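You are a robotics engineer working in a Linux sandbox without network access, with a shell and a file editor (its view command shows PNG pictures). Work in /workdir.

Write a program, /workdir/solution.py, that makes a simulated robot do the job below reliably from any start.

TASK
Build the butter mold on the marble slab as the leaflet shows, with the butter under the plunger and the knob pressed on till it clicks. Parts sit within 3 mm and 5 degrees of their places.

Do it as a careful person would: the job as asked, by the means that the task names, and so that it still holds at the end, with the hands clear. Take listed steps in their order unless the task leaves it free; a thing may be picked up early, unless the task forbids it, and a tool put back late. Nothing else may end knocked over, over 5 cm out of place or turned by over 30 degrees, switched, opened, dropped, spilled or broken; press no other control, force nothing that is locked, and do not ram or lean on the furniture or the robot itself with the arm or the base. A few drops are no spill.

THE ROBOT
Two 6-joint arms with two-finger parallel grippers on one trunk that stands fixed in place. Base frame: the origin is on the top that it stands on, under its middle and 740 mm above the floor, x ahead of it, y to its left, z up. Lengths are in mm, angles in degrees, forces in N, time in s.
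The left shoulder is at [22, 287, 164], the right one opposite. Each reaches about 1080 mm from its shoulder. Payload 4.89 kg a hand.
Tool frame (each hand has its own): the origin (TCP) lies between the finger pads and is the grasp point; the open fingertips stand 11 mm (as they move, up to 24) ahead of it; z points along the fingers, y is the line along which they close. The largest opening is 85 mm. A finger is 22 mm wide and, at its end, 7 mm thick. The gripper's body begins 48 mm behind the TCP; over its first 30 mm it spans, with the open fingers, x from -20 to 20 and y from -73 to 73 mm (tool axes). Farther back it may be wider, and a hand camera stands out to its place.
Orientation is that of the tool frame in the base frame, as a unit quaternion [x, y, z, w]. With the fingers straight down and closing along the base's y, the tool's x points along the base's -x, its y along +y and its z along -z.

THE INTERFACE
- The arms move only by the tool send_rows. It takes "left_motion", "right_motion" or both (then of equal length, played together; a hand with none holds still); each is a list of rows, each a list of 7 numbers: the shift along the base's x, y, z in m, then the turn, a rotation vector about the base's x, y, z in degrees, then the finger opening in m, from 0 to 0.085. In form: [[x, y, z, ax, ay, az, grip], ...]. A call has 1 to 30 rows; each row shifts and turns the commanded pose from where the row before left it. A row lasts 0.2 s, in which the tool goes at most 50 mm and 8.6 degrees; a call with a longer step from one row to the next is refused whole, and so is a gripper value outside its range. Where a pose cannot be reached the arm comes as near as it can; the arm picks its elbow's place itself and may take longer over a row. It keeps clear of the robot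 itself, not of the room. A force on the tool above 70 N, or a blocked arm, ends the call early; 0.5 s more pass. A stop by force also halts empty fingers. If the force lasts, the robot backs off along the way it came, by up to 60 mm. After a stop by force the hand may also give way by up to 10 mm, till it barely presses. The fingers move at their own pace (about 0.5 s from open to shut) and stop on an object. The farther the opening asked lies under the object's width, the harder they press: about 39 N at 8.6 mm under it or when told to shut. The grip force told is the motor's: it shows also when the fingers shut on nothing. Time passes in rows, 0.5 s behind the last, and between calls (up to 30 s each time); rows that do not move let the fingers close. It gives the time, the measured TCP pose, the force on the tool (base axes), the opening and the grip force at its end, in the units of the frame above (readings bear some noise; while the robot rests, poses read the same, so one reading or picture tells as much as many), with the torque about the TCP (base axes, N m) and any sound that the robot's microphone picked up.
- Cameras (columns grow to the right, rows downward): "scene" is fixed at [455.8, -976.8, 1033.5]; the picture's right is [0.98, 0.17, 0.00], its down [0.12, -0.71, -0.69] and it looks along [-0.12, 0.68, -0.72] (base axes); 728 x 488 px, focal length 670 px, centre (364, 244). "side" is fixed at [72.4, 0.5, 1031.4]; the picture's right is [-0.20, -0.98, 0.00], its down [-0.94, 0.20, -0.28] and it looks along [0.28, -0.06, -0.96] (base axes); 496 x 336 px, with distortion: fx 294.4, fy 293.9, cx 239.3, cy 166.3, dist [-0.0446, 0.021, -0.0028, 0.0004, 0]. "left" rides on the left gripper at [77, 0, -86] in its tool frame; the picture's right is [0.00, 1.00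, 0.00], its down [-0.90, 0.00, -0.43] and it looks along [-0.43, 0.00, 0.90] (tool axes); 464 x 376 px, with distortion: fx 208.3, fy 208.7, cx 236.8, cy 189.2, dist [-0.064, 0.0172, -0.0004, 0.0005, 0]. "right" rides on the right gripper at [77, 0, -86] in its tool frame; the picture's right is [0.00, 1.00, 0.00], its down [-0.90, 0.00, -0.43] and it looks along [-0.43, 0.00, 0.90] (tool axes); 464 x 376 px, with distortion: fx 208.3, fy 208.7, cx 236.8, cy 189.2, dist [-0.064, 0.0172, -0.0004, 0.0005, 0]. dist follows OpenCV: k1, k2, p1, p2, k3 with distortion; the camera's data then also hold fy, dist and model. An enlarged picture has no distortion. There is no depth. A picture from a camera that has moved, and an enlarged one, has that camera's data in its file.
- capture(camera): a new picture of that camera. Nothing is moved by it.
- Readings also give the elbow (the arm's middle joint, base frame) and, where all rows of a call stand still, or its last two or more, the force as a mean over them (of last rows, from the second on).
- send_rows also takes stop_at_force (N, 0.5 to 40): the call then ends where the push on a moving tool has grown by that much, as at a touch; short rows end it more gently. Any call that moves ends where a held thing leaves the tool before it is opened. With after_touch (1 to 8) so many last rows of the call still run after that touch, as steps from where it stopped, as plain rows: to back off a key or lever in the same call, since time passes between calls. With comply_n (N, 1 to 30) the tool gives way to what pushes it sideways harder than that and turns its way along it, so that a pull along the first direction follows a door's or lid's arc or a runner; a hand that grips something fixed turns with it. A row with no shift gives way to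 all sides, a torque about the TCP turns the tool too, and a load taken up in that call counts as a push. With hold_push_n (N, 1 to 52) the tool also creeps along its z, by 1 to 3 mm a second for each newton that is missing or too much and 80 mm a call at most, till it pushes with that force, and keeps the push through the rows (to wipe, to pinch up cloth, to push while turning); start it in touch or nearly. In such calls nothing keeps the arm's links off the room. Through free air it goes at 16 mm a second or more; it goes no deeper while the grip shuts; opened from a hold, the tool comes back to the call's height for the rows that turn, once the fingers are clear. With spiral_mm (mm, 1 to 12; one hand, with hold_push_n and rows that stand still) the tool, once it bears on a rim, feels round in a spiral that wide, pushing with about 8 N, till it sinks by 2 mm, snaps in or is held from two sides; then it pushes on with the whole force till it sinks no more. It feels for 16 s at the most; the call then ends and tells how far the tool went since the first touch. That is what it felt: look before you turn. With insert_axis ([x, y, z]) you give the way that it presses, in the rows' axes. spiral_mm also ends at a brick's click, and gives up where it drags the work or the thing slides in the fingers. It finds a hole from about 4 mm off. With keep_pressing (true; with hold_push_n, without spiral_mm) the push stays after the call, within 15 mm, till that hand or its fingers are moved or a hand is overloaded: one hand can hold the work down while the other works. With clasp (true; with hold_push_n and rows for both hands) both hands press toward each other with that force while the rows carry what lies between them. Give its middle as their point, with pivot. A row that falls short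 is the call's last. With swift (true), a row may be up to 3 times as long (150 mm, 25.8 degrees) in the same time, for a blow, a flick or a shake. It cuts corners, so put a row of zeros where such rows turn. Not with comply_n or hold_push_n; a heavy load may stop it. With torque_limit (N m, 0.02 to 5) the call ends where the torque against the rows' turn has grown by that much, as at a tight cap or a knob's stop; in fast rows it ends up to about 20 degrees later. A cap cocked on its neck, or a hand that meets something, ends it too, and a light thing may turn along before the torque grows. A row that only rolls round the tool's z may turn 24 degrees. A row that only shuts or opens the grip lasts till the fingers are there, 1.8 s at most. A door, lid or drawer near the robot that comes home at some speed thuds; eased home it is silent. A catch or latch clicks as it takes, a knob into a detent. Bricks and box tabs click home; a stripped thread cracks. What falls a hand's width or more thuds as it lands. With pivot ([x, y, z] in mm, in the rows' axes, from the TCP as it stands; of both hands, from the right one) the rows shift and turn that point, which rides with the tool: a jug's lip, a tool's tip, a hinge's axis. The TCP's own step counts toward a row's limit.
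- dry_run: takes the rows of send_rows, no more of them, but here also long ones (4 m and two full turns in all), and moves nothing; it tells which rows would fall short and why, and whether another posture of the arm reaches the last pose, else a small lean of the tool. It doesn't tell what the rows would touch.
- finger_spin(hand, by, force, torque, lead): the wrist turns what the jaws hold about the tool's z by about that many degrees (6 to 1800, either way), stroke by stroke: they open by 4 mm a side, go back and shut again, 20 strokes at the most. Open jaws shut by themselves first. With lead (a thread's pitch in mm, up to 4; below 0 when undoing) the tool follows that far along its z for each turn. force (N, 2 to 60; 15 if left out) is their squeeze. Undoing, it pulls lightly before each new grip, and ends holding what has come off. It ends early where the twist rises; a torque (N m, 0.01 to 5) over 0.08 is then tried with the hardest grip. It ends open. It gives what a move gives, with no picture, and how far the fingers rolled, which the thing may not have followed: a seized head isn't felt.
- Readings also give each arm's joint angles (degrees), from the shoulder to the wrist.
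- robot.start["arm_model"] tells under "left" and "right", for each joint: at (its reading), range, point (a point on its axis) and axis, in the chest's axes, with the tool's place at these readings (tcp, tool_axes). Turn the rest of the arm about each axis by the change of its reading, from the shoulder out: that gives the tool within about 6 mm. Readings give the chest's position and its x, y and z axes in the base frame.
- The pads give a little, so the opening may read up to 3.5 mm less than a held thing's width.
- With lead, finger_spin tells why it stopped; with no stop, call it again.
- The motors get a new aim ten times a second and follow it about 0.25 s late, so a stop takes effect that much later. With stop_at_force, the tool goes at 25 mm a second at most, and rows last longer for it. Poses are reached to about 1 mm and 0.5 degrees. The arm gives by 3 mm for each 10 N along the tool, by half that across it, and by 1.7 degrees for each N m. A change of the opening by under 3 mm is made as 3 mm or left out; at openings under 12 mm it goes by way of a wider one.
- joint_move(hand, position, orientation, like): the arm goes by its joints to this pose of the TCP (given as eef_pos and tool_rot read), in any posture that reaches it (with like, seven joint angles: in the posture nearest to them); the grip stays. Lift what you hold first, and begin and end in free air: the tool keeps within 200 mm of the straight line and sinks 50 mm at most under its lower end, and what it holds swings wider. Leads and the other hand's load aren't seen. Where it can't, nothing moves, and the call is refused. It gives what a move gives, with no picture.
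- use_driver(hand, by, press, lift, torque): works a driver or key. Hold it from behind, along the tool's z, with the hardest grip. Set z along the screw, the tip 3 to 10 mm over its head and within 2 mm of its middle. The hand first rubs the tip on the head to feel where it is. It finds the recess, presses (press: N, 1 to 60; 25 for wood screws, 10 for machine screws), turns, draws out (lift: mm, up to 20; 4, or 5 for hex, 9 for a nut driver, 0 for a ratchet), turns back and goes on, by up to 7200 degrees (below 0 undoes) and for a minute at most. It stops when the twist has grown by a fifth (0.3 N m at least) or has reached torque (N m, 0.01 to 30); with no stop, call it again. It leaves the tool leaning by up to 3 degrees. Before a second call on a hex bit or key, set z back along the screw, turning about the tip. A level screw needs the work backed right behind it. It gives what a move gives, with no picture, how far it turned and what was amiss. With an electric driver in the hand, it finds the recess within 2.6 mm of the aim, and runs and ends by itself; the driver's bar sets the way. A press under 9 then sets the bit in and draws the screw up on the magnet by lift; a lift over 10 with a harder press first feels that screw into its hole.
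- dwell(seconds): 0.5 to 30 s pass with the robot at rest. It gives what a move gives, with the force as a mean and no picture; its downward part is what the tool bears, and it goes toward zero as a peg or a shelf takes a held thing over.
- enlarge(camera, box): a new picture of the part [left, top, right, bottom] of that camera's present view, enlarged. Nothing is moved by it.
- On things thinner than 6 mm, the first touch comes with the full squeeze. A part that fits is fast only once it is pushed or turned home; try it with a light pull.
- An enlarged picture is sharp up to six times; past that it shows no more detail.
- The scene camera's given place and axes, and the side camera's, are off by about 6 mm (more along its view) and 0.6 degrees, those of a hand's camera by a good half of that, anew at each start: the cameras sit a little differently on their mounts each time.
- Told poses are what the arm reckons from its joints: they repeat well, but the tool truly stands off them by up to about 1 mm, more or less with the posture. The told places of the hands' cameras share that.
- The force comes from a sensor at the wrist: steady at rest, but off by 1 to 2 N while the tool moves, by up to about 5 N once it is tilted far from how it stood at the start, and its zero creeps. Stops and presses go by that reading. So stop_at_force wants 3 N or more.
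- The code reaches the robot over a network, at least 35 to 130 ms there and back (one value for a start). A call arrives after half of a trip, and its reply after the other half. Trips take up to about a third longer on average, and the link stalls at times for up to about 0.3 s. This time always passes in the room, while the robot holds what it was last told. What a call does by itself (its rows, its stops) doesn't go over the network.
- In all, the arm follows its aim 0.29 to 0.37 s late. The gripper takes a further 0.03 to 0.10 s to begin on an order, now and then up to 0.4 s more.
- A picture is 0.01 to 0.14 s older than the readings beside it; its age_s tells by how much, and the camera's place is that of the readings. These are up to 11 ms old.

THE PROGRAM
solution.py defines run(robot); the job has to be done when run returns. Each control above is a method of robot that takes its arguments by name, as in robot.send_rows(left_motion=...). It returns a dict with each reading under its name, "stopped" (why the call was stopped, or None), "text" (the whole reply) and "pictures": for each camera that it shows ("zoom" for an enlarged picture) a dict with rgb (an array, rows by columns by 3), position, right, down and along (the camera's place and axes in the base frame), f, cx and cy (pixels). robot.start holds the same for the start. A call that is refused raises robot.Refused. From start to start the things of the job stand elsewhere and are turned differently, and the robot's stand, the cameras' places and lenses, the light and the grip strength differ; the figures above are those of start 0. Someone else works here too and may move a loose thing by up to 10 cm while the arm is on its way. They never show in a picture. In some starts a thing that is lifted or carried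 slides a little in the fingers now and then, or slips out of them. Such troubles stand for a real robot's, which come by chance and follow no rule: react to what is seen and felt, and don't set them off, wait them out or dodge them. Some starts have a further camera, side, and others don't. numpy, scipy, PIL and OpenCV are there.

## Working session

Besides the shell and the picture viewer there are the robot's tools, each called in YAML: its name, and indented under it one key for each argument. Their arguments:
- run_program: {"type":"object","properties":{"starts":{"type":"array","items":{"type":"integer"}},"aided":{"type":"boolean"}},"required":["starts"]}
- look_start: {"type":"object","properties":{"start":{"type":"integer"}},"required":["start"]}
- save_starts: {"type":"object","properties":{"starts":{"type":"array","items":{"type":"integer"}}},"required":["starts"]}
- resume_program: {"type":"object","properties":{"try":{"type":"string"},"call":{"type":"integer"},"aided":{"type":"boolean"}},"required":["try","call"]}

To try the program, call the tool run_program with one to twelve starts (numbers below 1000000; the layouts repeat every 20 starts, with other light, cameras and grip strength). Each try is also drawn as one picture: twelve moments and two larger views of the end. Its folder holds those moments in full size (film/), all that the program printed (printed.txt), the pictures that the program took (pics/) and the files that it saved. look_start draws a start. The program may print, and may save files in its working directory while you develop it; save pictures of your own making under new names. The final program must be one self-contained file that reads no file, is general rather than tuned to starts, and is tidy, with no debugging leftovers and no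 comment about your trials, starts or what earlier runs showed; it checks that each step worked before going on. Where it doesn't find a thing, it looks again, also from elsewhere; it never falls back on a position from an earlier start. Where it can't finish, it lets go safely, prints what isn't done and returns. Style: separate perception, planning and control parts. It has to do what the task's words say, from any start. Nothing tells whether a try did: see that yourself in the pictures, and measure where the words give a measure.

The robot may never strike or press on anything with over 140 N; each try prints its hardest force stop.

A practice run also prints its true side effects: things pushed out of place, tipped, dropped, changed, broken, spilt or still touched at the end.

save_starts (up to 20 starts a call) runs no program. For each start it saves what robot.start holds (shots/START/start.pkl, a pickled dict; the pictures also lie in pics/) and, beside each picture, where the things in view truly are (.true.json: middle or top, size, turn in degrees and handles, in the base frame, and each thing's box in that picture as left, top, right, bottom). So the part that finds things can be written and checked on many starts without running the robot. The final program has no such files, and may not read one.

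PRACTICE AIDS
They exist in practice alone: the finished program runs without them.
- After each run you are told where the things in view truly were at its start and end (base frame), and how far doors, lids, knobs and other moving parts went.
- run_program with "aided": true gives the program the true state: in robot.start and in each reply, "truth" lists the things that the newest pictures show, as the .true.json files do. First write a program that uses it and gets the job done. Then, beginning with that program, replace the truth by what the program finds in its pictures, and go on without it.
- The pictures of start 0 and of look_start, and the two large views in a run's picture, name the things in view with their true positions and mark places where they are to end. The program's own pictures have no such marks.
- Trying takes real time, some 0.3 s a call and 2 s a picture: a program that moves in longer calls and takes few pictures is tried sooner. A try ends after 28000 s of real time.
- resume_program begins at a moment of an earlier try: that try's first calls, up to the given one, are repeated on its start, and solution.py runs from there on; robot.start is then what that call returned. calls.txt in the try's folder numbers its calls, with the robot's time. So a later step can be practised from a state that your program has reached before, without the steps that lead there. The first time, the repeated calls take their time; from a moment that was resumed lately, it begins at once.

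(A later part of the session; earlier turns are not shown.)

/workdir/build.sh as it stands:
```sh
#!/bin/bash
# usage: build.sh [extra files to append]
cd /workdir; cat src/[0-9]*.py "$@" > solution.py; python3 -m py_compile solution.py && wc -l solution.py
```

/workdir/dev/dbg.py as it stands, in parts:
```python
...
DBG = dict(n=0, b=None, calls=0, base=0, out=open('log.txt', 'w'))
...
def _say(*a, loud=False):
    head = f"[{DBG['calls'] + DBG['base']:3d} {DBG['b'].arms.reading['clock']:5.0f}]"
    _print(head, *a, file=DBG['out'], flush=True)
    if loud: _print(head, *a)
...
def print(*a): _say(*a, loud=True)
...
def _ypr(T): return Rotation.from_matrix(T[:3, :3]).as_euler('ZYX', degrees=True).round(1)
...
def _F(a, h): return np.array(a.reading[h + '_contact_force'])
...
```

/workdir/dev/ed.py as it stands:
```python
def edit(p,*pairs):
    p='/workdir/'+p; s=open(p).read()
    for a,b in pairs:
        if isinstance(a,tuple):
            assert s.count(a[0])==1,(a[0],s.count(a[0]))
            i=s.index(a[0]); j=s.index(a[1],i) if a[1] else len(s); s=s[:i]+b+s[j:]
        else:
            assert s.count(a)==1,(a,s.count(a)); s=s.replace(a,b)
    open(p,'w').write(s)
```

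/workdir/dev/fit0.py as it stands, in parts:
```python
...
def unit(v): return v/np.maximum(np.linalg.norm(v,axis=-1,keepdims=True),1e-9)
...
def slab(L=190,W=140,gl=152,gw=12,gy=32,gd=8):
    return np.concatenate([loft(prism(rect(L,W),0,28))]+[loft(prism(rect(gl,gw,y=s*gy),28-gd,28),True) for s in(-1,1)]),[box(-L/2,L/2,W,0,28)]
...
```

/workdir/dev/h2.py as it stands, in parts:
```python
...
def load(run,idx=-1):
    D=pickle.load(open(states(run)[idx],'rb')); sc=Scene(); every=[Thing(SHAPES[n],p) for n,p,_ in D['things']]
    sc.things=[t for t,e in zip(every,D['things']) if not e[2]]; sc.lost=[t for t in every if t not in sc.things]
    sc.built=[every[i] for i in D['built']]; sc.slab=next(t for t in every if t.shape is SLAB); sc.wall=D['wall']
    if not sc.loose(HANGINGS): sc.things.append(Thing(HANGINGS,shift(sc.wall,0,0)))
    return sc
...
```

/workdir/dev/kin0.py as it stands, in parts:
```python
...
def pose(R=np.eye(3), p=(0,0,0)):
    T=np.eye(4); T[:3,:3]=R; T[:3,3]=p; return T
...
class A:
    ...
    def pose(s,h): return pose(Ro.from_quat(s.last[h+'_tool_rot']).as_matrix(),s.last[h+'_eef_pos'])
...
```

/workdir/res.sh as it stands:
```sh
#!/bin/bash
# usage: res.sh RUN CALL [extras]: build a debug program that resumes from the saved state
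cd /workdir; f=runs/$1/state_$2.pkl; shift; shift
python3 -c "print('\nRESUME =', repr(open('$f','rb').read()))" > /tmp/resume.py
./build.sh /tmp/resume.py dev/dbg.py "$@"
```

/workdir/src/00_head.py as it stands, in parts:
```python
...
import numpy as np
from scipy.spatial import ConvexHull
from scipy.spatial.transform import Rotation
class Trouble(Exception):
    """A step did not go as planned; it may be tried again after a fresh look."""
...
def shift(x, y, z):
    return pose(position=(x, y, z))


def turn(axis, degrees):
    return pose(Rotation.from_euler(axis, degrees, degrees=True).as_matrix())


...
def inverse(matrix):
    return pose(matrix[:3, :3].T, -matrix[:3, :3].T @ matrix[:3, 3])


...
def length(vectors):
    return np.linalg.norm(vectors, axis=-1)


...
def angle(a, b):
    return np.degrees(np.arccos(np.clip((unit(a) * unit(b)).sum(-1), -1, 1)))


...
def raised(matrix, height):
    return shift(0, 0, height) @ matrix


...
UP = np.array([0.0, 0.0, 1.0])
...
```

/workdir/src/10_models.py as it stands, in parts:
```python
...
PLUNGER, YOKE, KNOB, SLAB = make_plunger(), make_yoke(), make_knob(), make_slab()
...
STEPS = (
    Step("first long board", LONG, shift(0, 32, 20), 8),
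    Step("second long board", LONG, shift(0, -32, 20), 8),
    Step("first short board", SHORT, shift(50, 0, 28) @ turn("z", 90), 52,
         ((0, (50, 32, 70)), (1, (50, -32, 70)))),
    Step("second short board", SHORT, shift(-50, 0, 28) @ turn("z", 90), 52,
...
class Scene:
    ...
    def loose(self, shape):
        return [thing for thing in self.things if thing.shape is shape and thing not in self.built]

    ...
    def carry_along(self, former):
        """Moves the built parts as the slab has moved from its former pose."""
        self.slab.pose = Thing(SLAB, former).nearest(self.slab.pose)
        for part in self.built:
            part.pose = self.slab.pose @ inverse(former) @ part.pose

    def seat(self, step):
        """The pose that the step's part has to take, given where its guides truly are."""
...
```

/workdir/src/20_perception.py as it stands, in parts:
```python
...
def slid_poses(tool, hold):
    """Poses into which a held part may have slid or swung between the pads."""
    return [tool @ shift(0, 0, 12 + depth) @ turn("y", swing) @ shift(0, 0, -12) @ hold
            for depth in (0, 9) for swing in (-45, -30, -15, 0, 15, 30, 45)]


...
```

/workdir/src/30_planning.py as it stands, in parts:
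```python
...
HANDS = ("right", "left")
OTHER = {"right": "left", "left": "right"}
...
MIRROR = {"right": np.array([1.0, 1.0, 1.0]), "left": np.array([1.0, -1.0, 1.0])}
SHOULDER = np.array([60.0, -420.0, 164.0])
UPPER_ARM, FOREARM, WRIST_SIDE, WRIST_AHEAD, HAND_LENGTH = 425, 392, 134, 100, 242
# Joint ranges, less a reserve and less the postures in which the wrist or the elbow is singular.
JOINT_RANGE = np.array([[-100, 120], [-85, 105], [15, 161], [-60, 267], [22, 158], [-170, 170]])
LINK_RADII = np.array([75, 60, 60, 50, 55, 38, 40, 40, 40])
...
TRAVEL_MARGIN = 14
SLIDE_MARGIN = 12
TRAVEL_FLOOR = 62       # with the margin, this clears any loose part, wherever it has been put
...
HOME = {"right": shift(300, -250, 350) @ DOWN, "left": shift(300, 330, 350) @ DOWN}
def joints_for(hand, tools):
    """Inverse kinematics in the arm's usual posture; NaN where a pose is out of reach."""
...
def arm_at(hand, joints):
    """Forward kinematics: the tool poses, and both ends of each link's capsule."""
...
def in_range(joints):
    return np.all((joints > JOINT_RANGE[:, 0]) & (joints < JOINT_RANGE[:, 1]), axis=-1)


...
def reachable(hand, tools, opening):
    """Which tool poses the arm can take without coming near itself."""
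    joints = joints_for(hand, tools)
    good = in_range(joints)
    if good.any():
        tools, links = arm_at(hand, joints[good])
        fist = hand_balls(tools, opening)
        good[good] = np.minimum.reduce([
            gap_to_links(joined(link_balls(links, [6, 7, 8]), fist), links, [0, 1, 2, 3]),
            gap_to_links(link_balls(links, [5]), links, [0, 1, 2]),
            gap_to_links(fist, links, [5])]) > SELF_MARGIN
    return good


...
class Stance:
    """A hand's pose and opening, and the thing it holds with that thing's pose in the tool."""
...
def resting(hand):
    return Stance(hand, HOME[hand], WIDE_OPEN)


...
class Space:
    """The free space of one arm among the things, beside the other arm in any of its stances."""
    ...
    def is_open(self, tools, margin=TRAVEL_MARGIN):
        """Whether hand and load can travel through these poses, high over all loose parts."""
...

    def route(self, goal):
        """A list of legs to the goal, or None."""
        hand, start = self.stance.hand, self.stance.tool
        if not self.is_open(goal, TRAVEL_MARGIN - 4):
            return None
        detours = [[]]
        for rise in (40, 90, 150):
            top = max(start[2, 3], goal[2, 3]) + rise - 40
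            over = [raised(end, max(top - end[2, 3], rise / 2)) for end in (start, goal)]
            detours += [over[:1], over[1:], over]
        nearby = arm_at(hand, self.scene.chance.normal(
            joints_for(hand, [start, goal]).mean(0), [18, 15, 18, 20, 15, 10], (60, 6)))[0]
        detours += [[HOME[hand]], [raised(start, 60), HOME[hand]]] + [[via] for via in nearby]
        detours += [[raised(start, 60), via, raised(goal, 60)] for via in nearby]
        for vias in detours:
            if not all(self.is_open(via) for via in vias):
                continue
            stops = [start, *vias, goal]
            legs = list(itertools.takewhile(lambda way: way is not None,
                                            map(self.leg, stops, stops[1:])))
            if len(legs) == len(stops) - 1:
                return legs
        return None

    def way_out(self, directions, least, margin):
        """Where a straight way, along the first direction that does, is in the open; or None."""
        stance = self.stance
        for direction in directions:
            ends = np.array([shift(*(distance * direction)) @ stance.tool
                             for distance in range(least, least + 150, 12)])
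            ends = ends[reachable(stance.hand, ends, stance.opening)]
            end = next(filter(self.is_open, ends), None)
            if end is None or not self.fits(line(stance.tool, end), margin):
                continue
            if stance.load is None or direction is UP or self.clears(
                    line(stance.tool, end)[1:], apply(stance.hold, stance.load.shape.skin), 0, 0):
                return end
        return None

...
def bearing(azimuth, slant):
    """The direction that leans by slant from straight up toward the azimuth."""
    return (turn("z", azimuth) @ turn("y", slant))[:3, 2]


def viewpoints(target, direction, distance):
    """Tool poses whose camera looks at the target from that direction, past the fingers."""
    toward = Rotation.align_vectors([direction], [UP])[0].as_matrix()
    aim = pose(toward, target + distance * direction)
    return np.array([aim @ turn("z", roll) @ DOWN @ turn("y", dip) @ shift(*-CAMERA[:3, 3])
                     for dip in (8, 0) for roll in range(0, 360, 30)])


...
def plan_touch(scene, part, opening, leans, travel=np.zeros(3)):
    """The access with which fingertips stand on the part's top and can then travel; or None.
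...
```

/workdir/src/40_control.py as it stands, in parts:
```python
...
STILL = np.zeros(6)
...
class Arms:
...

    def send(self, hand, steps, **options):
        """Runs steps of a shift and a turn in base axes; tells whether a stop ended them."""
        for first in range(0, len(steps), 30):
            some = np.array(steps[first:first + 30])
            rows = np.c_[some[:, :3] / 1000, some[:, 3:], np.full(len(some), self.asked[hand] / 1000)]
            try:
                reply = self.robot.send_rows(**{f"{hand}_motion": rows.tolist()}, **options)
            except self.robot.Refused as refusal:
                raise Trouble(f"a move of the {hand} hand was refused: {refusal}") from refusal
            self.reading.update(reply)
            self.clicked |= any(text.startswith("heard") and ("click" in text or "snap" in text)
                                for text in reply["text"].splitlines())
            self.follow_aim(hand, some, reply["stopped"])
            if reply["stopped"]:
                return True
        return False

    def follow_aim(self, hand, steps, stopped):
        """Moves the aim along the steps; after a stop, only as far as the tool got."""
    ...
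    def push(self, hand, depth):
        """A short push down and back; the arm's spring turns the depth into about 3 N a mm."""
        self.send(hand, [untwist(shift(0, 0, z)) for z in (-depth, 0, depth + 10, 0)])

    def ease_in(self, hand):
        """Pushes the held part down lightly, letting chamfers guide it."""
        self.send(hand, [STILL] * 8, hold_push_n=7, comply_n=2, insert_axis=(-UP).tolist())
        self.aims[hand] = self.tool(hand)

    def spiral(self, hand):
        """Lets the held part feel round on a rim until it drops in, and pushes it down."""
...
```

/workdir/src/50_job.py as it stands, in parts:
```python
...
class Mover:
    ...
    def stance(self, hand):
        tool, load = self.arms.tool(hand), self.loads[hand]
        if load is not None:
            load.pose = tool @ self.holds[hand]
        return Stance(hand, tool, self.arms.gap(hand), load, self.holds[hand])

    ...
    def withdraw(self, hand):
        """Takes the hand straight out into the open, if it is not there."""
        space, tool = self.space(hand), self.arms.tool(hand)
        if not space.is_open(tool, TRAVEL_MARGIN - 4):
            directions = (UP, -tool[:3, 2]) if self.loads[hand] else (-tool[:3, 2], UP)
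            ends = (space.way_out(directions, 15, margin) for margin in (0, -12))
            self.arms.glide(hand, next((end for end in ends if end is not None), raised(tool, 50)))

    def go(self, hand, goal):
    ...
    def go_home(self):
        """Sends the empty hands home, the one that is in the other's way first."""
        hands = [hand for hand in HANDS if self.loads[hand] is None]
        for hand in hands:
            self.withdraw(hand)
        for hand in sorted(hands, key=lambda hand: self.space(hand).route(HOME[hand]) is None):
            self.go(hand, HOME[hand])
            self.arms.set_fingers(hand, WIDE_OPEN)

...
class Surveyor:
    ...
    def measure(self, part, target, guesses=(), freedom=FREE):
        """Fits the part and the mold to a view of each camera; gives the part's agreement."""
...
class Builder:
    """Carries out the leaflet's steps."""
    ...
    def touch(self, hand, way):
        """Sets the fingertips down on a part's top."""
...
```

```bash
cd /workdir && cat > /tmp/e2.py <<'E'
from ed import edit
edit('src/00_head.py', ("from scipy.spatial import ConvexHull", "from scipy.sparse.csgraph import dijkstra\nfrom scipy.spatial import ConvexHull"))
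edit('src/30_planning.py',
 ("[-85, 105]", "[-72, 105]"),
 ("SLIDE_MARGIN = 12", "SLIDE_MARGIN = 20"),
 ('''    """Which tool poses the arm can take without coming near itself."""
    joints = joints_for(hand, tools)
    good = in_range(joints)
''','''    """Which tool poses the arm can take without coming near itself or near another posture."""
    joints = joints_for(hand, tools)
    wrists = tools[:, :3, 3] - HAND_LENGTH * tools[:, :3, 2] - SHOULDER * MIRROR[hand]
    good = in_range(joints) & (length(wrists[:, :2]) > WRIST_SIDE + 25)
'''),
 (("    def route(self, goal):", "    def way_out("), '''    def open_stops(self, goal):
        """Poses in the open over, round and between the hand's pose, the goal and home."""
        hand, start, chance = self.stance.hand, self.stance.tool, self.scene.chance
        ends = joints_for(hand, [start, goal, HOME[hand]])
        joints = chance.normal(chance.dirichlet([0.4] * 3, 70) @ ends, [12, 10, 12, 14, 12, 10])
        stops = [raised(end, rise) for end in (start, goal) for rise in (30, 70, 130)]
        return list(filter(self.is_open, [*stops, HOME[hand], *arm_at(hand, joints)[0]]))

    def route(self, goal):
        """The shortest free chain of legs to the goal, or None."""
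        if not self.is_open(goal, TRAVEL_MARGIN - 4):
            return None
        stops = [self.stance.tool, goal]
        leg = functools.lru_cache(maxsize=None)(lambda a, b: self.leg(stops[a], stops[b]))
        if leg(0, 1) is None:
            stops += self.open_stops(goal)
        joints = joints_for(self.stance.hand, stops)
        costs = 10 + length(joints[:, None] - joints) ** 1.2
        for _ in range(150):
            before, chain = dijkstra(costs, indices=0, return_predecessors=True)[1], [1]
            while chain[0] > 0:
                chain.insert(0, before[chain[0]])
            if chain[0] < 0:
                break
            pairs = list(zip(chain, chain[1:]))
            blocked = next((pair for pair in pairs if leg(*pair) is None), None)
            if blocked is None:
                return [leg(*pair) for pair in pairs]
            costs[blocked] = np.inf
        return None

'''))
edit('src/20_perception.py', ("for depth in (0, 9) for swing in (-45, -30, -15, 0, 15, 30, 45)]", "for depth in (0, 11, 22, 32) for swing in (-45, -30, -15, 0, 15, 30, 45)]"))
E
PYTHONPATH=dev python3 /tmp/e2.py; cd dev; cat > t25.py <<'E'
from h3 import *
def old_route(self, goal):
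        hand, start = self.stance.hand, self.stance.tool
        detours = [[]]
        for rise in (40, 90, 150):
            top = max(start[2, 3], goal[2, 3]) + rise - 40
            over = [raised(end, max(top - end[2, 3], rise / 2)) for end in (start, goal)]
            detours += [over[:1], over[1:], over]
        nearby = arm_at(hand, self.scene.chance.normal(
            joints_for(hand, [start, goal]).mean(0), [18, 15, 18, 20, 15, 10], (60, 6)))[0]
        detours += [[HOME[hand]], [raised(start, 60), HOME[hand]]] + [[via] for via in nearby]
        detours += [[raised(start, 60), via, raised(goal, 60)] for via in nearby]
        for vias in detours:
            if not all(self.is_open(via) for via in vias):
                continue
            stops = [start, *vias, goal]
            legs = list(itertools.takewhile(lambda way: way is not None, map(self.leg, stops, stops[1:])))
            if len(legs) == len(stops) - 1:
                return legs
        return None
rng=np.random.default_rng(int(sys.argv[1])); R=[]
for n in range(60):
    run=f'033_start{rng.integers(60,69)}'; sc=load(run,int(rng.integers(0,8))); hand=HANDS[n%2]
    sp=Space(sc,resting(hand),[resting(OTHER[hand])])
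    def rnd():
        while True:
            t=[x for x in sc.things if x.shape.colour]; t=t[rng.integers(len(t))]
            V=viewpoints(t.centre,bearing(rng.uniform(0,360),rng.uniform(10,60)),260); T=V[rng.integers(len(V))]
            if angle(T[:3,2],-UP)<70 and sp.is_open(T): return T
    a,b=rnd(),(rnd() if n%3 else HOME[hand]); sp=Space(sc,Stance(hand,a,85),[resting(OTHER[hand])]); row=[]
    for f in (old_route,Space.route):
        t=time.time(); L=f(sp,b); row+=[len(L) if L else 0,time.time()-t,sum(len(l) for l in L) if L else 0]
    R.append(row)
    if row[0]!=1: print(np.round(row,1),flush=True)
R=np.array(R); print('fail',(R[:,[0,3]]==0).sum(0),'time',R[:,[1,4]].mean(0),R[:,[1,4]].max(0))
E
export OMP_NUM_THREADS=1; python3 t25.py 0 > /tmp/a0 2>&1 & python3 t25.py 1 > /tmp/a1 2>&1; wait; cat /tmp/a0 /tmp/a1
```

```text
[  2.    0.6 129.    5.    0.4 133. ]
[ 2.   0.3 53.   4.   0.3 47. ]
[ 2.   0.4 34.   2.   1.2 34. ]
[ 2.   0.3 51.   3.   0.7 62. ]
[ 2.   0.2 43.   2.   0.5 41. ]
[ 2.   0.2 37.   2.   0.5 43. ]
[ 2.   0.2 39.   2.   0.3 26. ]
[ 2.   0.3 73.   4.   0.4 78. ]
[ 2.   0.5 77.   4.   0.4 79. ]
[ 2.   0.4 75.   3.   0.6 76. ]
[ 2.   0.7 73.   5.   0.6 85. ]
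[ 2.   0.5 40.   2.   0.4 36. ]
[  2.    0.4 121.    4.    0.4  87. ]
fail [0 0] time [0.14 0.17] [0.68 1.23]
[ 2.   0.4 82.   4.   0.5 67. ]
[  2.    0.4 109.    4.    0.5 112. ]
[0.  0.5 0.  0.  0.6 0. ]
[ 0.   0.4  0.   3.   0.3 51. ]
[ 2.   0.3 46.   3.   0.4 49. ]
[ 2.   0.3 90.   3.   0.5 69. ]
[0.  0.4 0.  0.  0.7 0. ]
[ 2.   0.4 95.   4.   0.4 97. ]
[ 2.   0.2 93.   4.   0.4 94. ]
[  2.    0.8 126.    6.    0.5 132. ]
fail [3 2] time [0.13 0.15] [0.76 0.66]
```

```bash
cd /workdir && cat > /tmp/e3.py <<'E'
from ed import edit
edit('src/30_planning.py',
 ("        joints = chance.normal(chance.dirichlet([0.4] * 3, 70) @ ends, [12, 10, 12, 14, 12, 10])\n",
  "        joints = chance.normal(chance.dirichlet([0.25] * 3, 150) @ ends, chance.uniform(3, 16, (150, 1)))\n"),
 ("for _ in range(150):\n            before", "for _ in range(250):\n            before"),
 ("length(joints[:, None] - joints) ** 1.2", "length(joints[:, None] - joints) ** 1.1"))
E
PYTHONPATH=dev python3 /tmp/e3.py; cd dev; sed -i 's/if row\[0\]!=1: print(np.round(row,1),flush=True)/if row[0]==0 or row[3]==0: print(np.round(row,1),run,hand,a[:3,3].round(),joints_for(hand,a).round(),b[:3,3].round(),joints_for(hand,b).round(),flush=True)/; s/range(60):/range(150):/' t25.py
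export OMP_NUM_THREADS=1; python3 t25.py 2 > /tmp/a0 2>&1 & python3 t25.py 1 > /tmp/a1 2>&1; wait; cat /tmp/a0 /tmp/a1
```

```text
[ 0.   0.5  0.   2.   0.5 35. ] 033_start62 right [403. 207. 111.] [[ 39.  32.  93. 128.  54.  70.]] [ 290. -220.  122.] [[  3.   3. 123.  80.  77.  91.]]
[  0.    1.4   0.    4.    0.9 133. ] 033_start62 right [187.  97. 221.] [[ 74.  19.  88.  86. 117. 169.]] [212. 109. 256.] [[  64.   13.   87.   90.   98. -147.]]
[  0.    4.7   0.    4.    3.2 112. ] 033_start66 left [ 189. -119.  185.] [[  60.    4.  117.  138.   85. -119.]] [340. 408. 183.] [[-37.  -8. 122.  72.  79. 141.]]
[ 2.   0.3 29.   0.   1.4  0. ] 033_start63 left [445. 192. 129.] [[ 29.  31.  89.  66. 120.  74.]] [323. 317. 218.] [[  8. -14. 120.  82. 106. 101.]]
fail [3 1] time [0.17 0.25] [4.69 3.21]
[0.  0.5 0.  0.  2.3 0. ] 033_start64 left [ 345. -153.  101.] [[54. 62. 33. 41. 97. -2.]] [251. 333. 182.] [[ -5. -47. 142.  96.  97. 145.]]
[ 0.   0.4  0.   2.   0.5 50. ] 033_start67 left [ 428. -241.  141.] [[ 37.  36.  87. 127.  43.  35.]] [ 240. -168.  182.] [[ 65.  15. 103. 132. 102. 153.]]
[ 0.   0.3  0.   3.   0.6 41. ] 033_start68 right [376. 271. 117.] [[ 41.  41.  78. 110.  44.  38.]] [261. 129. 229.] [[ 72.  18.  93. 108. 130.  73.]]
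[ 0.   0.9  0.   2.   1.8 56. ] 033_start61 right [  64. -228.  128.] [[  87.  -14.  138.   91.  122. -116.]] [309. -92. 167.] [[ 38.  -3. 119. 108.  97. -21.]]
[  0.    0.9   0.    4.    3.2 108. ] 033_start64 right [333. 124. 223.] [[ 50.  29.  68.  73.  88. 111.]] [139.  11. 166.] [[  69.   -9.  142.  165.  102. -145.]]
fail [5 1] time [0.12 0.19] [1.78 3.16]
```

```bash
cd /workdir && cat > /tmp/e4.py <<'E'
from ed import edit
edit('src/40_control.py',
 (("    def send(self, hand, steps, **options):", "            self.follow_aim("), '''    def in_usual_posture(self, hand):
        """Whether the joints stand as the plans reckon for the tool's pose."""
        joints = np.delete(self.reading[f"{hand}_joint angles"], 2)
        return np.all(np.cos(np.radians(joints - joints_for(hand, self.tool(hand)))) > 0.98)

    def order(self, control, **arguments):
        try:
            reply = control(**arguments)
        except self.robot.Refused as refusal:
            raise Trouble(f"a move was refused: {refusal}") from refusal
        self.reading.update(reply)
        self.clicked |= any(text.startswith("heard") and ("click" in text or "snap" in text)
                            for text in reply["text"].splitlines())
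        return reply

    def swing_home(self, hand):
        """Takes the arm home by its joints, into the usual posture."""
        self.order(self.robot.joint_move, hand=hand, position=HOME[hand][:3, 3].tolist(),
                   orientation=Rotation.from_matrix(HOME[hand][:3, :3]).as_quat().tolist(),
                   like=np.insert(joints_for(hand, HOME[hand])[0], 2, 0).tolist())
        self.aims[hand] = self.tool(hand)

    def send(self, hand, steps, **options):
        """Runs steps of a shift and a turn in base axes; tells whether a stop ended them."""
        for first in range(0, len(steps), 30):
            some = np.array(steps[first:first + 30])
            rows = np.c_[some[:, :3] / 1000, some[:, 3:], [self.asked[hand] / 1000] * len(some)]
            reply = self.order(self.robot.send_rows, **{f"{hand}_motion": rows.tolist()}, **options)
'''))
edit('src/50_job.py',
 ('''        space, tool = self.space(hand), self.arms.tool(hand)
        if not space.is_open(tool, TRAVEL_MARGIN - 4):
''','''        if not self.arms.in_usual_posture(hand):
            self.arms.swing_home(hand)
        space, tool = self.space(hand), self.arms.tool(hand)
        if not space.is_open(tool, TRAVEL_MARGIN - 4):
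'''))
E
PYTHONPATH=dev python3 /tmp/e4.py; cat > dev/exp13.py <<'E'

_adv = Builder.advance
def _advance(self, step):
    if not DBG.get('once'):
        DBG['once'] = 1; y = self.scene.loose(YOKE)[0]
        y.pose = shift(320, 120, 163) @ turn('z', 96) @ shift(*-YOKE.centre)
        self.mover.loads['right'] = y; self.mover.holds['right'] = inverse(self.arms.tool('right')) @ y.pose; self.arms.asked['right'] = 26; self.puts_left = 4
    return _adv(self, step)
Builder.advance = _advance
E
python3 - <<'E'
import pickle
S=pickle.load(open('/workdir/runs/033_start69/state_323.pkl','rb')); print(S['asked'], S['call'])
E
./res.sh 033_start69 323 dev/exp13.py
```

```text
{'right': 29.6, 'left': 85.0} 323
2356 solution.py
```

resume_program:
  try: "033_start69"
  call: 340

```text
start 69: the program ran to its end; ended at 895 s after 62 calls; force stops 0; side effects: none; picture: runs/036_start69/film.png
truly, at the start (base frame, mm): marble slab middle [321.0, 119.0, 14.0], turned -84.0 degrees; long mold board middle [407.0, 395.0, 38.0], turned -78.0 degrees; short mold board middle [355.0, 383.0, 42.0], turned -78.0 degrees; long mold board middle [302.0, 372.0, 38.0], turned -78.0 degrees; short mold board middle [249.0, 360.0, 42.0], turned -78.0 degrees; cold butter block middle [371.0, -106.0, 23.0], turned -81.0 degrees; butter plunger middle [389.0, -261.0, 42.0], turned -83.0 degrees; mold yoke middle [242.0, -242.0, 14.0], turned 15.0 degrees; plunger knob middle [299.0, -104.0, 26.0], turned 55.0 degrees; butter mold leaflet middle [599.0, 90.0, 133.0], turned -90.0 degrees; ball of twine middle [626.0, 660.0, 35.0], turned -160.0 degrees; green rack board middle [328.0, 378.0, 10.0], turned -78.0 degrees; green parts board middle [311.0, -172.0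, 9.0], turned -81.0 degrees
truly, at the end (base frame, mm): marble slab middle [321.0, 119.0, 14.0], turned -84.0 degrees; long mold board middle [289.0, 116.0, 50.0], turned 96.0 degrees; short mold board middle [315.0, 169.0, 62.0], turned -174.0 degrees; long mold board middle [353.0, 122.0, 50.0], turned 96.0 degrees; short mold board middle [325.0, 70.0, 62.0], turned -175.0 degrees; butter plunger middle [321.0, 120.0, 92.0], turned -84.0 degrees; mold yoke middle [321.0, 119.0, 86.0], turned 96.0 degrees; plunger knob middle [321.0, 120.0, 133.0], turned 77.0 degrees; green rack board middle [329.0, 378.0, 10.0], turned -78.0 degrees; green parts board middle [311.0, -172.0, 9.0], turned -81.0 degrees
[385   895] The butter mold is built.
[385   895] END built 8
```

```bash
cd /workdir && tail -12 runs/033_start63/log.txt | cut -c1-170; python3 -c "
import json; print(json.load(open('shots/0/pics/000_scene.true.json'))['things'][:2])"; ls runs/033_start63/*.pkl; cat > dev/exp14.py <<'E'

def _T(): return {t['name'][-10:]: t['centre'] for t in DBG.get('truth') or [] if t['name'] in ('butter plunger', 'plunger knob', 'mold yoke')}
def _press(self):
    arms = self.arms
    for k in (0.1, 0, 0.1, 0.2, 0.05):
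        self.mover.go_home()
        self.eyes.measure(self.scene.built[-1], self.scene.seat(STEPS[-1])); _say([ (p.centre - self.scene.slab.centre)[:2] for p in self.scene.built[-3:]], _T(), loud=True)
        hand, way = plan_touch(self.scene, self.scene.built[-1], 0, (0,))
        self.touch(hand, way)
        F0, p0 = _F(arms, hand), arms.tool(hand)[:3, 3]
        out = unit((p0 - SHOULDER * MIRROR[hand]) * [1, 1, 0]); d = -18 * (UP + k * out)
        arms.send(hand, [np.r_[d, 0, 0, 0], STILL])
        dF, dp = _F(arms, hand) - F0, arms.tool(hand)[:3, 3] - p0
        _say(hand, k, 'out', out, 'F', dF, dF @ out, 'moved', dp, dp @ out, arms.clicked, loud=True)
        arms.send(hand, [np.r_[-d, 0, 0, 0], STILL]); arms.rise(hand, 35)
Builder.press_knob = _press
E
./res.sh 033_start63 $(ls runs/033_start63/state_*.pkl | sed 's/.*_//;s/.pkl//' | sort -n | tail -1) dev/exp14.py
```

```text
[435   959]   feel right free left [ 0.1  -0.4  -1.59] F [ 0.6 -0.6  9.1] 
[436   961]   fingers right 58 gap 58.4 N 0.0
[439   964]   measure knob 0.96 off [ 0.64  0.39  1.75 -0.12  0.35  0.  ] # 93 0.8s 
[439   964] STATE 8 built
[445   979]   measure knob 0.87 off [ 0.93  0.29  1.88 -0.4  -0.38  0.  ] # 94 0.9s 
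[446   981]   fingers right 0 gap 0.0 N 22.7
[448   986]   feel right free left [-0.1  -0.23 -0.14] F [0.6 0.5 0.8] 
[449   989]   feel right stop left [-0.4  -0.63 -5.34] F [0.1 0.2 1.5] 
[450   989]       >> send_rows None ['heard: snap']
[450   991]   push right 18 {} [316.4  25.6 185.8] F [ 0.6  0.6 -0.4] 
[453   997] The butter mold is built.
[453   997] END built 8
[{'name': 'marble slab', 'centre': [317.0, -57.0, 14.0], 'size': [190.0, 140.0, 28.0], 'yaw': -92.0, 'tilt': 0, 'foot_top_z': [0.0, 28.0], 'box': [339, 217, 421, 295]}, {'name': 'long mold board', 'centre': [437.0, 214.0, 38.0], 'size': [150.0, 10.0, 60.0], 'yaw': -93.0, 'tilt': 0, 'foot_top_z': [8.0, 68.0], 'box': [449, 133, 461, 171]}]
runs/033_start63/level_64.pkl
runs/033_start63/level_65.pkl
runs/033_start63/level_66.pkl
runs/033_start63/state_119.pkl
runs/033_start63/state_150.pkl
runs/033_start63/state_192.pkl
runs/033_start63/state_302.pkl
runs/033_start63/state_330.pkl
runs/033_start63/state_408.pkl
runs/033_start63/state_439.pkl
runs/033_start63/state_51.pkl
runs/033_start63/state_83.pkl
2363 solution.py
```

resume_program:
  try: "033_start63"
  call: 439
  aided: true

```text
start 63: the program ran to its end; ended at 1074 s after 58 calls; force stops 0; side effects: none; picture: runs/037_start63/film.png
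truly, at the start (base frame, mm): marble slab middle [315.0, 25.0, 14.0], turned -78.0 degrees; long mold board middle [417.0, 270.0, 38.0], turned -101.0 degrees; short mold board middle [364.0, 280.0, 42.0], turned -101.0 degrees; long mold board middle [311.0, 290.0, 38.0], turned -101.0 degrees; short mold board middle [258.0, 300.0, 42.0], turned -101.0 degrees; cold butter block middle [392.0, -166.0, 23.0], turned -78.0 degrees; butter plunger middle [365.0, -339.0, 42.0], turned 140.0 degrees; mold yoke middle [204.0, -284.0, 16.0], turned -33.0 degrees; plunger knob middle [234.0, -145.0, 26.0], turned -14.0 degrees; butter mold leaflet middle [591.0, -28.0, 133.0], turned -90.0 degrees; ball of twine middle [626.0, 560.0, 35.0], turned -160.0 degrees; green parts board middle [335.0, -234.0, 9.0], turned -78.0 degrees; green rack board middle [337.0, 285.0, 10.0], turned -101.0 degrees; notebook middle [581.0, -500.0, 7.0], turned -86.0 degrees
truly, at the end (base frame, mm): marble slab middle [315.0, 25.0, 14.0], turned -78.0 degrees; long mold board middle [284.0, 18.0, 50.0], turned 102.0 degrees; short mold board middle [305.0, 73.0, 62.0], turned -168.0 degrees; long mold board middle [347.0, 31.0, 50.0], turned 102.0 degrees; short mold board middle [326.0, -24.0, 62.0], turned -168.0 degrees; cold butter block middle [315.0, 24.0, 43.0], turned -75.0 degrees; butter plunger middle [317.0, 24.0, 92.0], turned -78.0 degrees; mold yoke middle [316.0, 25.0, 86.0], turned -78.0 degrees; plunger knob middle [317.0, 24.0, 133.0], turned -6.0 degrees; green parts board middle [335.0, -234.0, 9.0], turned -78.0 degrees; green rack board middle [338.0, 285.0, 10.0], turned -101.0 degrees; butter mold leaflet middle [591.0, -28.0, 133.0], turned -90.0 degrees
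[444   975] [array([1.18, 0.56]), array([ 0.74, -0.1 ]), array([1.52, 0.63])] {'er plunger': [316.0, 25.0, 92.0], 'mold yoke': [315.0, 24.0, 86.0], 'unger knob': [316.0, 25.0, 134.0]}
[449   987] right 0.1 out [0.5  0.87 0.  ] F [-2.4  0.1 38. ] -1.110961316662405 moved [ 0.  -0.3 -1.6] -0.25997908311093615 True
[455   995] [array([1.36, 0.58]), array([ 0.87, -0.11]), array([1.46, 0.39])] {'er plunger': [316.0, 25.0, 92.0], 'mold yoke': [316.0, 24.0, 86.0], 'unger knob': [316.0, 25.0, 133.0]}
[460  1006] right 0 out [0.5  0.87 0.  ] F [-4.7 -3.5 41.4] -5.37652376195273 moved [ 0.9  0.6 -0.7] 0.9686722677382957 True
[466  1014] [array([1.35, 0.59]), array([ 0.92, -0.09]), array([ 0.96, -0.25])] {'er plunger': [316.0, 24.0, 92.0], 'mold yoke': [316.0, 25.0, 86.0], 'unger knob': [316.0, 24.0, 133.0]}
[471  1026] right 0.1 out [0.5  0.87 0.  ] F [-2.8 -3.1 40.8] -4.084021877678547 moved [ 0.3  0.4 -0.4] 0.4963651955283055 True
[477  1034] [array([1.5 , 0.61]), array([ 1.17, -0.04]), array([1.65, 0.25])] {'er plunger': [317.0, 25.0, 92.0], 'mold yoke': [316.0, 25.0, 86.0], 'unger knob': [317.0, 25.0, 133.0]}
[482  1046] right 0.2 out [0.5  0.87 0.  ] F [-1.4  3.2 40.8] 2.071580628593739 moved [-0.2 -0.8 -0.8] -0.7928444579890704 True
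[488  1054] [array([1.64, 0.62]), array([1.27, 0.02]), array([ 1.89, -0.04])] {'er plunger': [317.0, 24.0, 92.0], 'mold yoke': [316.0, 25.0, 86.0], 'unger knob': [317.0, 24.0, 133.0]}
[493  1066] right 0.05 out [0.5  0.87 0.  ] F [-4.  -2.8 38.7] -4.421913301992904 moved [ 0.6  0.5 -0.4] 0.7326261883522887 True
[497  1074] The butter mold is built.
[497  1074] END built 8
```

```bash
cd /workdir && cat > /tmp/e5.py <<'E'
from ed import edit
edit('src/40_control.py',
 (('        """A short push down and back', "    def ease_in"), '''        """A short push down and back; the arm's spring turns the depth into about 3 N a mm.

        It aims a little toward the shoulder, because the arm gives outward under the load.
        """
        outward = unit((self.aims[hand][:3, 3] - SHOULDER * MIRROR[hand]) * [1, 1, 0])
        back = np.r_[UP + 0.12 * outward, 0, 0, 0]
        self.send(hand, [-depth * back, STILL, (depth + 10) * back, STILL])

'''))
E
PYTHONPATH=dev python3 /tmp/e5.py; cat > dev/exp15.py <<'E'

_adv = Builder.advance
FAKE = {2: (45, -60, 12), 4: (3, 3, 0), 6: (-20, 30, -8)}
def _advance(self, step):
    sc = self.scene; f = FAKE.pop(len(sc.built), None)
    if f:
        former = sc.slab.pose; _say('TRUE SLAB', sc.slab.centre, _ypr(former), loud=True); sc.slab.pose = shift(f[0], f[1], 0) @ former @ turn('z', f[2]); sc.carry_along(former)
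    r = _adv(self, step); _say('slab', sc.slab.centre, _ypr(sc.slab.pose), loud=True)
Builder.advance = _advance
E
ls runs/033_start65/state*; ./res.sh 033_start65 $(ls runs/033_start65/state_*.pkl | sed 's/.*_//;s/.pkl//' | sort -n | sed -n 3p) dev/exp15.py;  ls runs/033_start65/state_*.pkl | sed 's/.*_//;s/.pkl//' | sort -n | sed -n 3p
```

```text
runs/033_start65/state_132.pkl
runs/033_start65/state_165.pkl
runs/033_start65/state_196.pkl
runs/033_start65/state_244.pkl
runs/033_start65/state_272.pkl
runs/033_start65/state_303.pkl
runs/033_start65/state_332.pkl
runs/033_start65/state_55.pkl
runs/033_start65/state_90.pkl
2361 solution.py
132
```

resume_program:
  try: "033_start65"
  call: 132

```text
start 65: the program ran to its end; ended at 874 s after 257 calls; force stops 0; side effects: none; picture: runs/038_start65/film.png
truly, at the start (base frame, mm): marble slab middle [325.0, 61.0, 14.0], turned -83.0 degrees; long mold board middle [430.0, 337.0, 38.0], turned -92.0 degrees; short mold board middle [376.0, 339.0, 42.0], turned -92.0 degrees; long mold board middle [322.0, 340.0, 38.0], turned -92.0 degrees; short mold board middle [268.0, 341.0, 42.0], turned -92.0 degrees; cold butter block middle [427.0, -167.0, 23.0], turned -39.0 degrees; butter plunger middle [442.0, -292.0, 42.0], turned 77.0 degrees; mold yoke middle [240.0, -273.0, 14.0], turned -74.0 degrees; plunger knob middle [294.0, -120.0, 26.0], turned 36.0 degrees; butter mold leaflet middle [595.0, 65.0, 133.0], turned -89.0 degrees; green rack board middle [349.0, 339.0, 10.0], turned -92.0 degrees; green parts board middle [346.0, -195.0, 9.0], turned -90.0 degrees; ball of twine middle [626.0, 610.0, 35.0], turned -160.0 degrees
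truly, at the end (base frame, mm): marble slab middle [325.0, 61.0, 14.0], turned -83.0 degrees; long mold board middle [294.0, 57.0, 50.0], turned 97.0 degrees; short mold board middle [320.0, 111.0, 62.0], turned 7.0 degrees; long mold board middle [358.0, 65.0, 50.0], turned 97.0 degrees; short mold board middle [332.0, 11.0, 62.0], turned -173.0 degrees; cold butter block middle [326.0, 63.0, 43.0], turned 96.0 degrees; butter plunger middle [327.0, 62.0, 92.0], turned 98.0 degrees; mold yoke middle [327.0, 61.0, 86.0], turned -83.0 degrees; plunger knob middle [327.0, 62.0, 133.0], turned 57.0 degrees; green rack board middle [349.0, 339.0, 10.0], turned -92.0 degrees; green parts board middle [346.0, -195.0, 9.0], turned -90.0 degrees
[132   242] TRUE SLAB [324.93  62.29  14.  ] [97.1 -0.   0. ]
[155   304] Trying again: the slab has been moved.
[170   337] slab [324.98  62.45  14.  ] [97.1 -0.  -0. ]
[202   414] slab [324.98  62.45  14.  ] [97.1 -0.  -0. ]
[202   414] TRUE SLAB [324.98  62.45  14.  ] [97.1 -0.  -0. ]
[276   582] slab [327.98  65.45  14.  ] [97.1 -0.  -0. ]
[299   646] Trying again: the slab has been moved.
[314   674] slab [324.74  62.51  13.99] [97.2 -0.  -0. ]
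[314   674] TRUE SLAB [324.74  62.51  13.99] [97.2 -0.  -0. ]
[338   752] Trying again: the slab has been moved.
[338   752] Trying again: there is no free way for the left hand.
[355   794] slab [325.13  62.5   13.99] [97.1 -0.   0. ]
[386   863] slab [325.13  62.5   13.99] [97.1 -0.   0. ]
[389   874] The butter mold is built.
[389   874] END built 8
```

```bash
cd /workdir && awk -F'[][ ]+' '($2>=205 && $2<=345)' runs/038_start65/log.txt | cut -c1-170
```

```text
[211   435]   fit butter 0.97 [ 426.2 -166.9   23.8] [140.9  -0.2  -0.1] # 17 0.6s locate
[211   435] plan_pick ('right', 'butter', array([ 426., -167.,   47.]), 'lean', 0, 'open', 68, '', 'handovers', 0, 'seat lean', 0) 0.2s
[212   438]   fingers right 68 gap 68.0 N 0.0
[214   444]   fit butter 0.96 [ 426.2 -167.2   23.9] [140.8  -0.4   0.1] # 18 0.1s confirm_unmoved
[215   448]   feel right free left [ 0.6   1.23 -0.92] F [-0.1  0.5  0.1] 
[216   450]   fingers right 42.5 gap 44.9 N 10.0
[221   471]   fit slab 0.76 [328.   65.4  14. ] [97.1 -0.  -0. ] # 19 0.5s confirm_slab
[223   471]   measure butter 0.68 off [ -3.38   0.15 108.61  -1.33   0.29  -0.06] # 20 0.8s 
[225   477]   feel right free left [ 0.76 -0.02  0.17] F [-0.6  0.2 -0.5] 
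[227   477]   measure butter 0.80 off [ 0.58 -0.81 55.63 -1.39 -0.74 -0.34] # 21 1.3s 
[228   480]   feel right free left [ 0.89 -0.03 -0.03] F [-0.8  0.  -0.5] 
[230   480]   measure butter 0.78 off [-0.08 -1.22 56.01 -0.33 -0.06  0.26] # 22 1.4s 
[231   482]   feel right free left [ 0.12  0.16 -0.33] F [-0.9 -0.1 -1. ] 
[232   485]   feel right free left [ 0.1  -0.07 -0.73] F [ 0.   0.2 -0.9] 
[233   487]   fingers right 68 gap 68.3 N 0.1
[236   489]   measure butter 0.70 off [-0.27  2.41 -0.   -0.   -0.   -0.14] # 23 0.9s 
[241   504]   level butter [ 2.82 -0.62  0.   -0.   -0.   -1.02] 
[243   510]   fingers left 20 gap 20.4 N 0.1
[245   515]   feel left free left [-0.29 -0.02  0.02] F [-0.7  0.2 -0.1] 
[246   518]   feel left stop left [-0.49 -0.12 -5.78] F [-0.4 -0.2  1.4] 
[248   521]   feel left free left [-0.03  0.27 -0.9 ] F [-1.  -1.6  2.1] 
[250   524] DRAG butter [328.01  65.18  43.  ] 1 [ 0.27  2.87 -0.  ]
[254   533]   level butter [ 0.14  1.94  0.   -0.   -0.   -0.52] 
[256   539]   fingers right 20 gap 19.6 N 0.0
[258   545]   feel right free left [-0.48 -0.35 -0.58] F [-0.5  0.2  0. ] 
[259   547]   feel right stop left [-0.48 -0.55 -7.18] F [-1.1 -0.4  0.6] 
[261   550]   feel right free left [-0.44 -0.4  -1.  ] F [ 0.3 -0.1  1.4] 
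[263   553] DRAG butter [328.42  65.85  43.  ] 1 [-1.94 -0.1  -0.  ]
[267   563]   level butter [-0.04  1.53  0.   -0.   -0.   -1.13] 
[269   569]   fingers left 20 gap 20.4 N 0.0
[271   574]   feel left free left [ 0.2  -0.12 -0.18] F [0.  0.5 0.1] 
[272   577]   feel left stop left [ 0.1   0.18 -5.88] F [-0.3  0.4 -0.1] 
[274   580]   feel left free left [ 0.08 -0.53 -1.3 ] F [0.4 0.3 0.7] 
[276   582] DRAG butter [327.9   65.98  43.  ] 1 [-1.52 -0.23 -0.  ]
[276   582] STATE 5 built
[276   582] slab [327.98  65.45  14.  ] [97.1 -0.  -0. ]
[285   602]   fit plunger 0.94 [ 441.2 -291.7   41.9] [77.  -0.2  0. ] # 27 0.9s locate
[285   602] plan_pick ('right', 'plunger', array([ 441., -292.,   61.]), 'lean', 0, 'open', 36, '', 'handovers', 0, 'seat lean', 0) 0.2s
[286   605]   fingers right 36 gap 36.4 N 0.0
[288   612]   fit plunger 0.91 [ 441.2 -292.2   41.8] [77.  -0.1 -0.1] # 28 0.1s confirm_unmoved
[289   615]   feel right free left [-0.42  0.42 -0.51] F [-1.3  0.5  0. ] 
[290   616]   fingers right 6 gap 16.0 N 27.3
[294   633]   fit slab 0.45 [328.   65.4  14. ] [97.1 -0.  -0. ] # 29 0.5s confirm_slab
[294   633]   fit slab 0.83 [324.2  62.5  14. ] [97.3 -0.  -0. ] # 30 0.6s locate
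[299   646]   fit slab 0.64 [324.7  62.5  14. ] [97.2 -0.  -0. ] # 31 2.8s locate
[299   646] Trying again: the slab has been moved.
[303   659]   fit slab 0.82 [324.7  62.5  14. ] [97.2 -0.  -0. ] # 32 0.2s confirm_slab
[305   659]   measure plunger 0.93 off [ 0.11 -0.42 77.63 -0.09  0.06 -0.19] # 33 1.0s 
[306   664]   feel right free left [-0.1  -0.02 -0.04] F [-1.  -0.1 -0.2] 
[308   664]   measure plunger 0.95 off [ 0.25 -0.01 25.66  0.07  0.03 -0.29] # 34 1.2s 
[309   666]   feel right free left [ 0.07 -0.12  0.64] F [-1.1  0.1  0. ] 
[310   671]   feel right stop left [ 0.05  0.2  -1.56] F [-0.5  0.4  0.8] 
[311   672]   fingers right 36.0 gap 36.7 N 0.2
[314   674]   measure plunger 0.89 off [-0.04  0.18  0.15 -0.05 -0.    0.23] # 35 1.2s 
[314   674] STATE 6 built
[314   674] slab [324.74  62.51  13.99] [97.2 -0.  -0. ]
[314   674] TRUE SLAB [324.74  62.51  13.99] [97.2 -0.  -0. ]
[324   691]   fit yoke 0.91 [ 239.3 -272.8   14.3] [106.3  -0.    0.5] # 36 0.7s locate
[324   691] plan_pick ('right', 'yoke', array([ 238., -269.,   35.]), 'lean', 9, 'open', 56, '', 'handovers', 0, 'seat lean', 9) 2.8s
[325   696]   fingers right 56 gap 55.9 N 0.0
[327   699]   fit yoke 0.96 [ 239.4 -272.6   14.4] [106.4   0.1  -0.1] # 37 0.1s confirm_unmoved
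[328   704]   feel right free left [-0.64 -0.64  0.72] F [-1.1 -0.2  0.9] 
[329   705]   fingers right 26 gap 36.0 N 27.0
[334   731]   fit slab 0.09 [304.7  92.5  14. ] [89.2 -0.  -0. ] # 38 0.2s confirm_slab
[334   731]   fit slab 0.48 [326.3  62.5  14. ] [97.1 -0.  -0. ] # 39 1.3s locate
[338   752] plan_view left False 2.3s
[338   752]   fit slab 0.63 [325.1  62.5  14. ] [97.1 -0.   0. ] # 40 1.4s locate
[338   752] Trying again: the slab has been moved.
[338   752] Trying again: there is no free way for the left hand.
[342   775]   fit slab 0.83 [325.1  62.5  14. ] [97.1 -0.   0. ] # 41 0.2s confirm_slab
[344   775]   measure yoke 0.91 off [ 0.59 -1.46 88.65 -0.03  0.15  0.16] # 42 1.1s 
[345   779]   feel right free left [-0.94 -0.9  -0.14] F [-1.  -1.2  0.7] 
```

```bash
cd /workdir && cat > /tmp/e6.py <<'E'
from ed import edit
edit('src/50_job.py',
 (('        """Sends the empty hands home, the one', "            self.go(hand, HOME[hand])"), '''        """Sends the empty hands home; a hand that is in the other's way goes first."""
        hands = [hand for hand in HANDS if self.loads[hand] is None]
        for hand in hands:
            self.withdraw(hand)
        for hand in hands:
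            if self.space(hand).route(HOME[hand]) is None:
                self.go(OTHER[hand], HOME[OTHER[hand]])
'''))
E
PYTHONPATH=dev python3 /tmp/e6.py; cd dev; sed -i "s/^RUNS=.*/RUNS=[f'033_start{s}' for s in range(60,70)]+[f'025_start{s}' for s in range(50,60)]/" t22.py; export OMP_NUM_THREADS=1; python3 t22.py 0 > /tmp/a0 2>&1 & python3 t22.py 1 > /tmp/a1 2>&1; wait; sort /tmp/a0 /tmp/a1; python3 t12.py; cd ..; ./build.sh dev/dbg.py
```

```text
025_start50 yoke [  95. -280.   12.] [-0.4 -7.9  0.6] left lean 42 open 8 other reared exit 35 -> seat lean 49 12.1s
025_start52 knob [ 358. -141.   24.] [  -4.1    8.6 -170. ] NONE 0.7s
025_start54 second long board [254. 314.  81.] [ -60.5   82.7 -143.6] left lean 14 open 20 other home exit 0 -> hand(right 23/57) -> seat lean 30 42.2s
025_start55 second short board [211. 221.  58.] [ 171.7   86.7 -101.6] left lean 60 open 20 other home exit 0 -> hand(right 44/47) -> hand(left 47/43) -> seat lean 10 62.2s
025_start55 yoke [ 188. -295.   12.] [106.8   3.6 -21.8] NONE 2.5s
025_start57 knob [247. -53.  24.] [   4.     0.  -179.6] right lean 60 open 20 other home exit 0 -> hand(left 71/48) -> seat lean 29 14.5s
025_start58 first long board [ 453. -277.   11.] [-62.    2.5  90.7] right lean 2 open 20 other home exit 0 -> hand(left 43/47) -> seat lean 0 5.1s
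025_start58 plunger [ 140. -540.   24.] [176.4  -2.4 116.5] right lean 65 open 20 other home exit 0 -> hand(left 44/45) -> seat lean 0 0.6s
025_start58 second long board [ 453. -277.   11.] [-62.    2.5  90.7] right lean 2 open 20 other home exit 0 -> hand(left 43/47) -> seat lean 0 5.9s
025_start58 second short board [281. 390.  40.] [83.8 -2.2 -6.3] right lean 32 open 20 other reared exit 0 -> seat lean 30 9.9s
033_start60 second short board [307.  78.  10.] [ 2.4  0.5 91.7] left lean 1 open 13 other home exit 0 -> hand(right 21/69) -> seat lean 0 24.7s
019_start40 right lean 65 open 20 other home exit 34 -> seat lean 69 1.5s
019_start41 right lean 39 open 20 other home exit 34 -> seat lean 39 1.3s
019_start43 right lean 48 open 20 other home exit 34 -> seat lean 49 2.6s
019_start47 right lean 9 open 20 other home exit 34 -> seat lean 10 0.5s
019_start48 NONE 2.8s drag [-23.97   7.1    0.  ] 2.4s right lean 0 open 20 other home exit 0 -> seat lean 0 0.4s
3 NONE 1.0s drag [-115.    0.    0.] 0.8s left lean 0 open 20 other home exit 0 -> hand(right 21/69) -> seat lean 0 9.9s
40 3 left lean 8 open 20 other home exit 0 -> seat lean 9 3.2s
44 3 left lean 19 open 20 other home exit 0 -> seat lean 20 0.3s
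46 3 left lean 20 open 20 other home exit 0 -> seat lean 20 0.3s
48 3 left lean 29 open 20 other home exit 0 -> seat lean 29 0.6s
2352 solution.py
```

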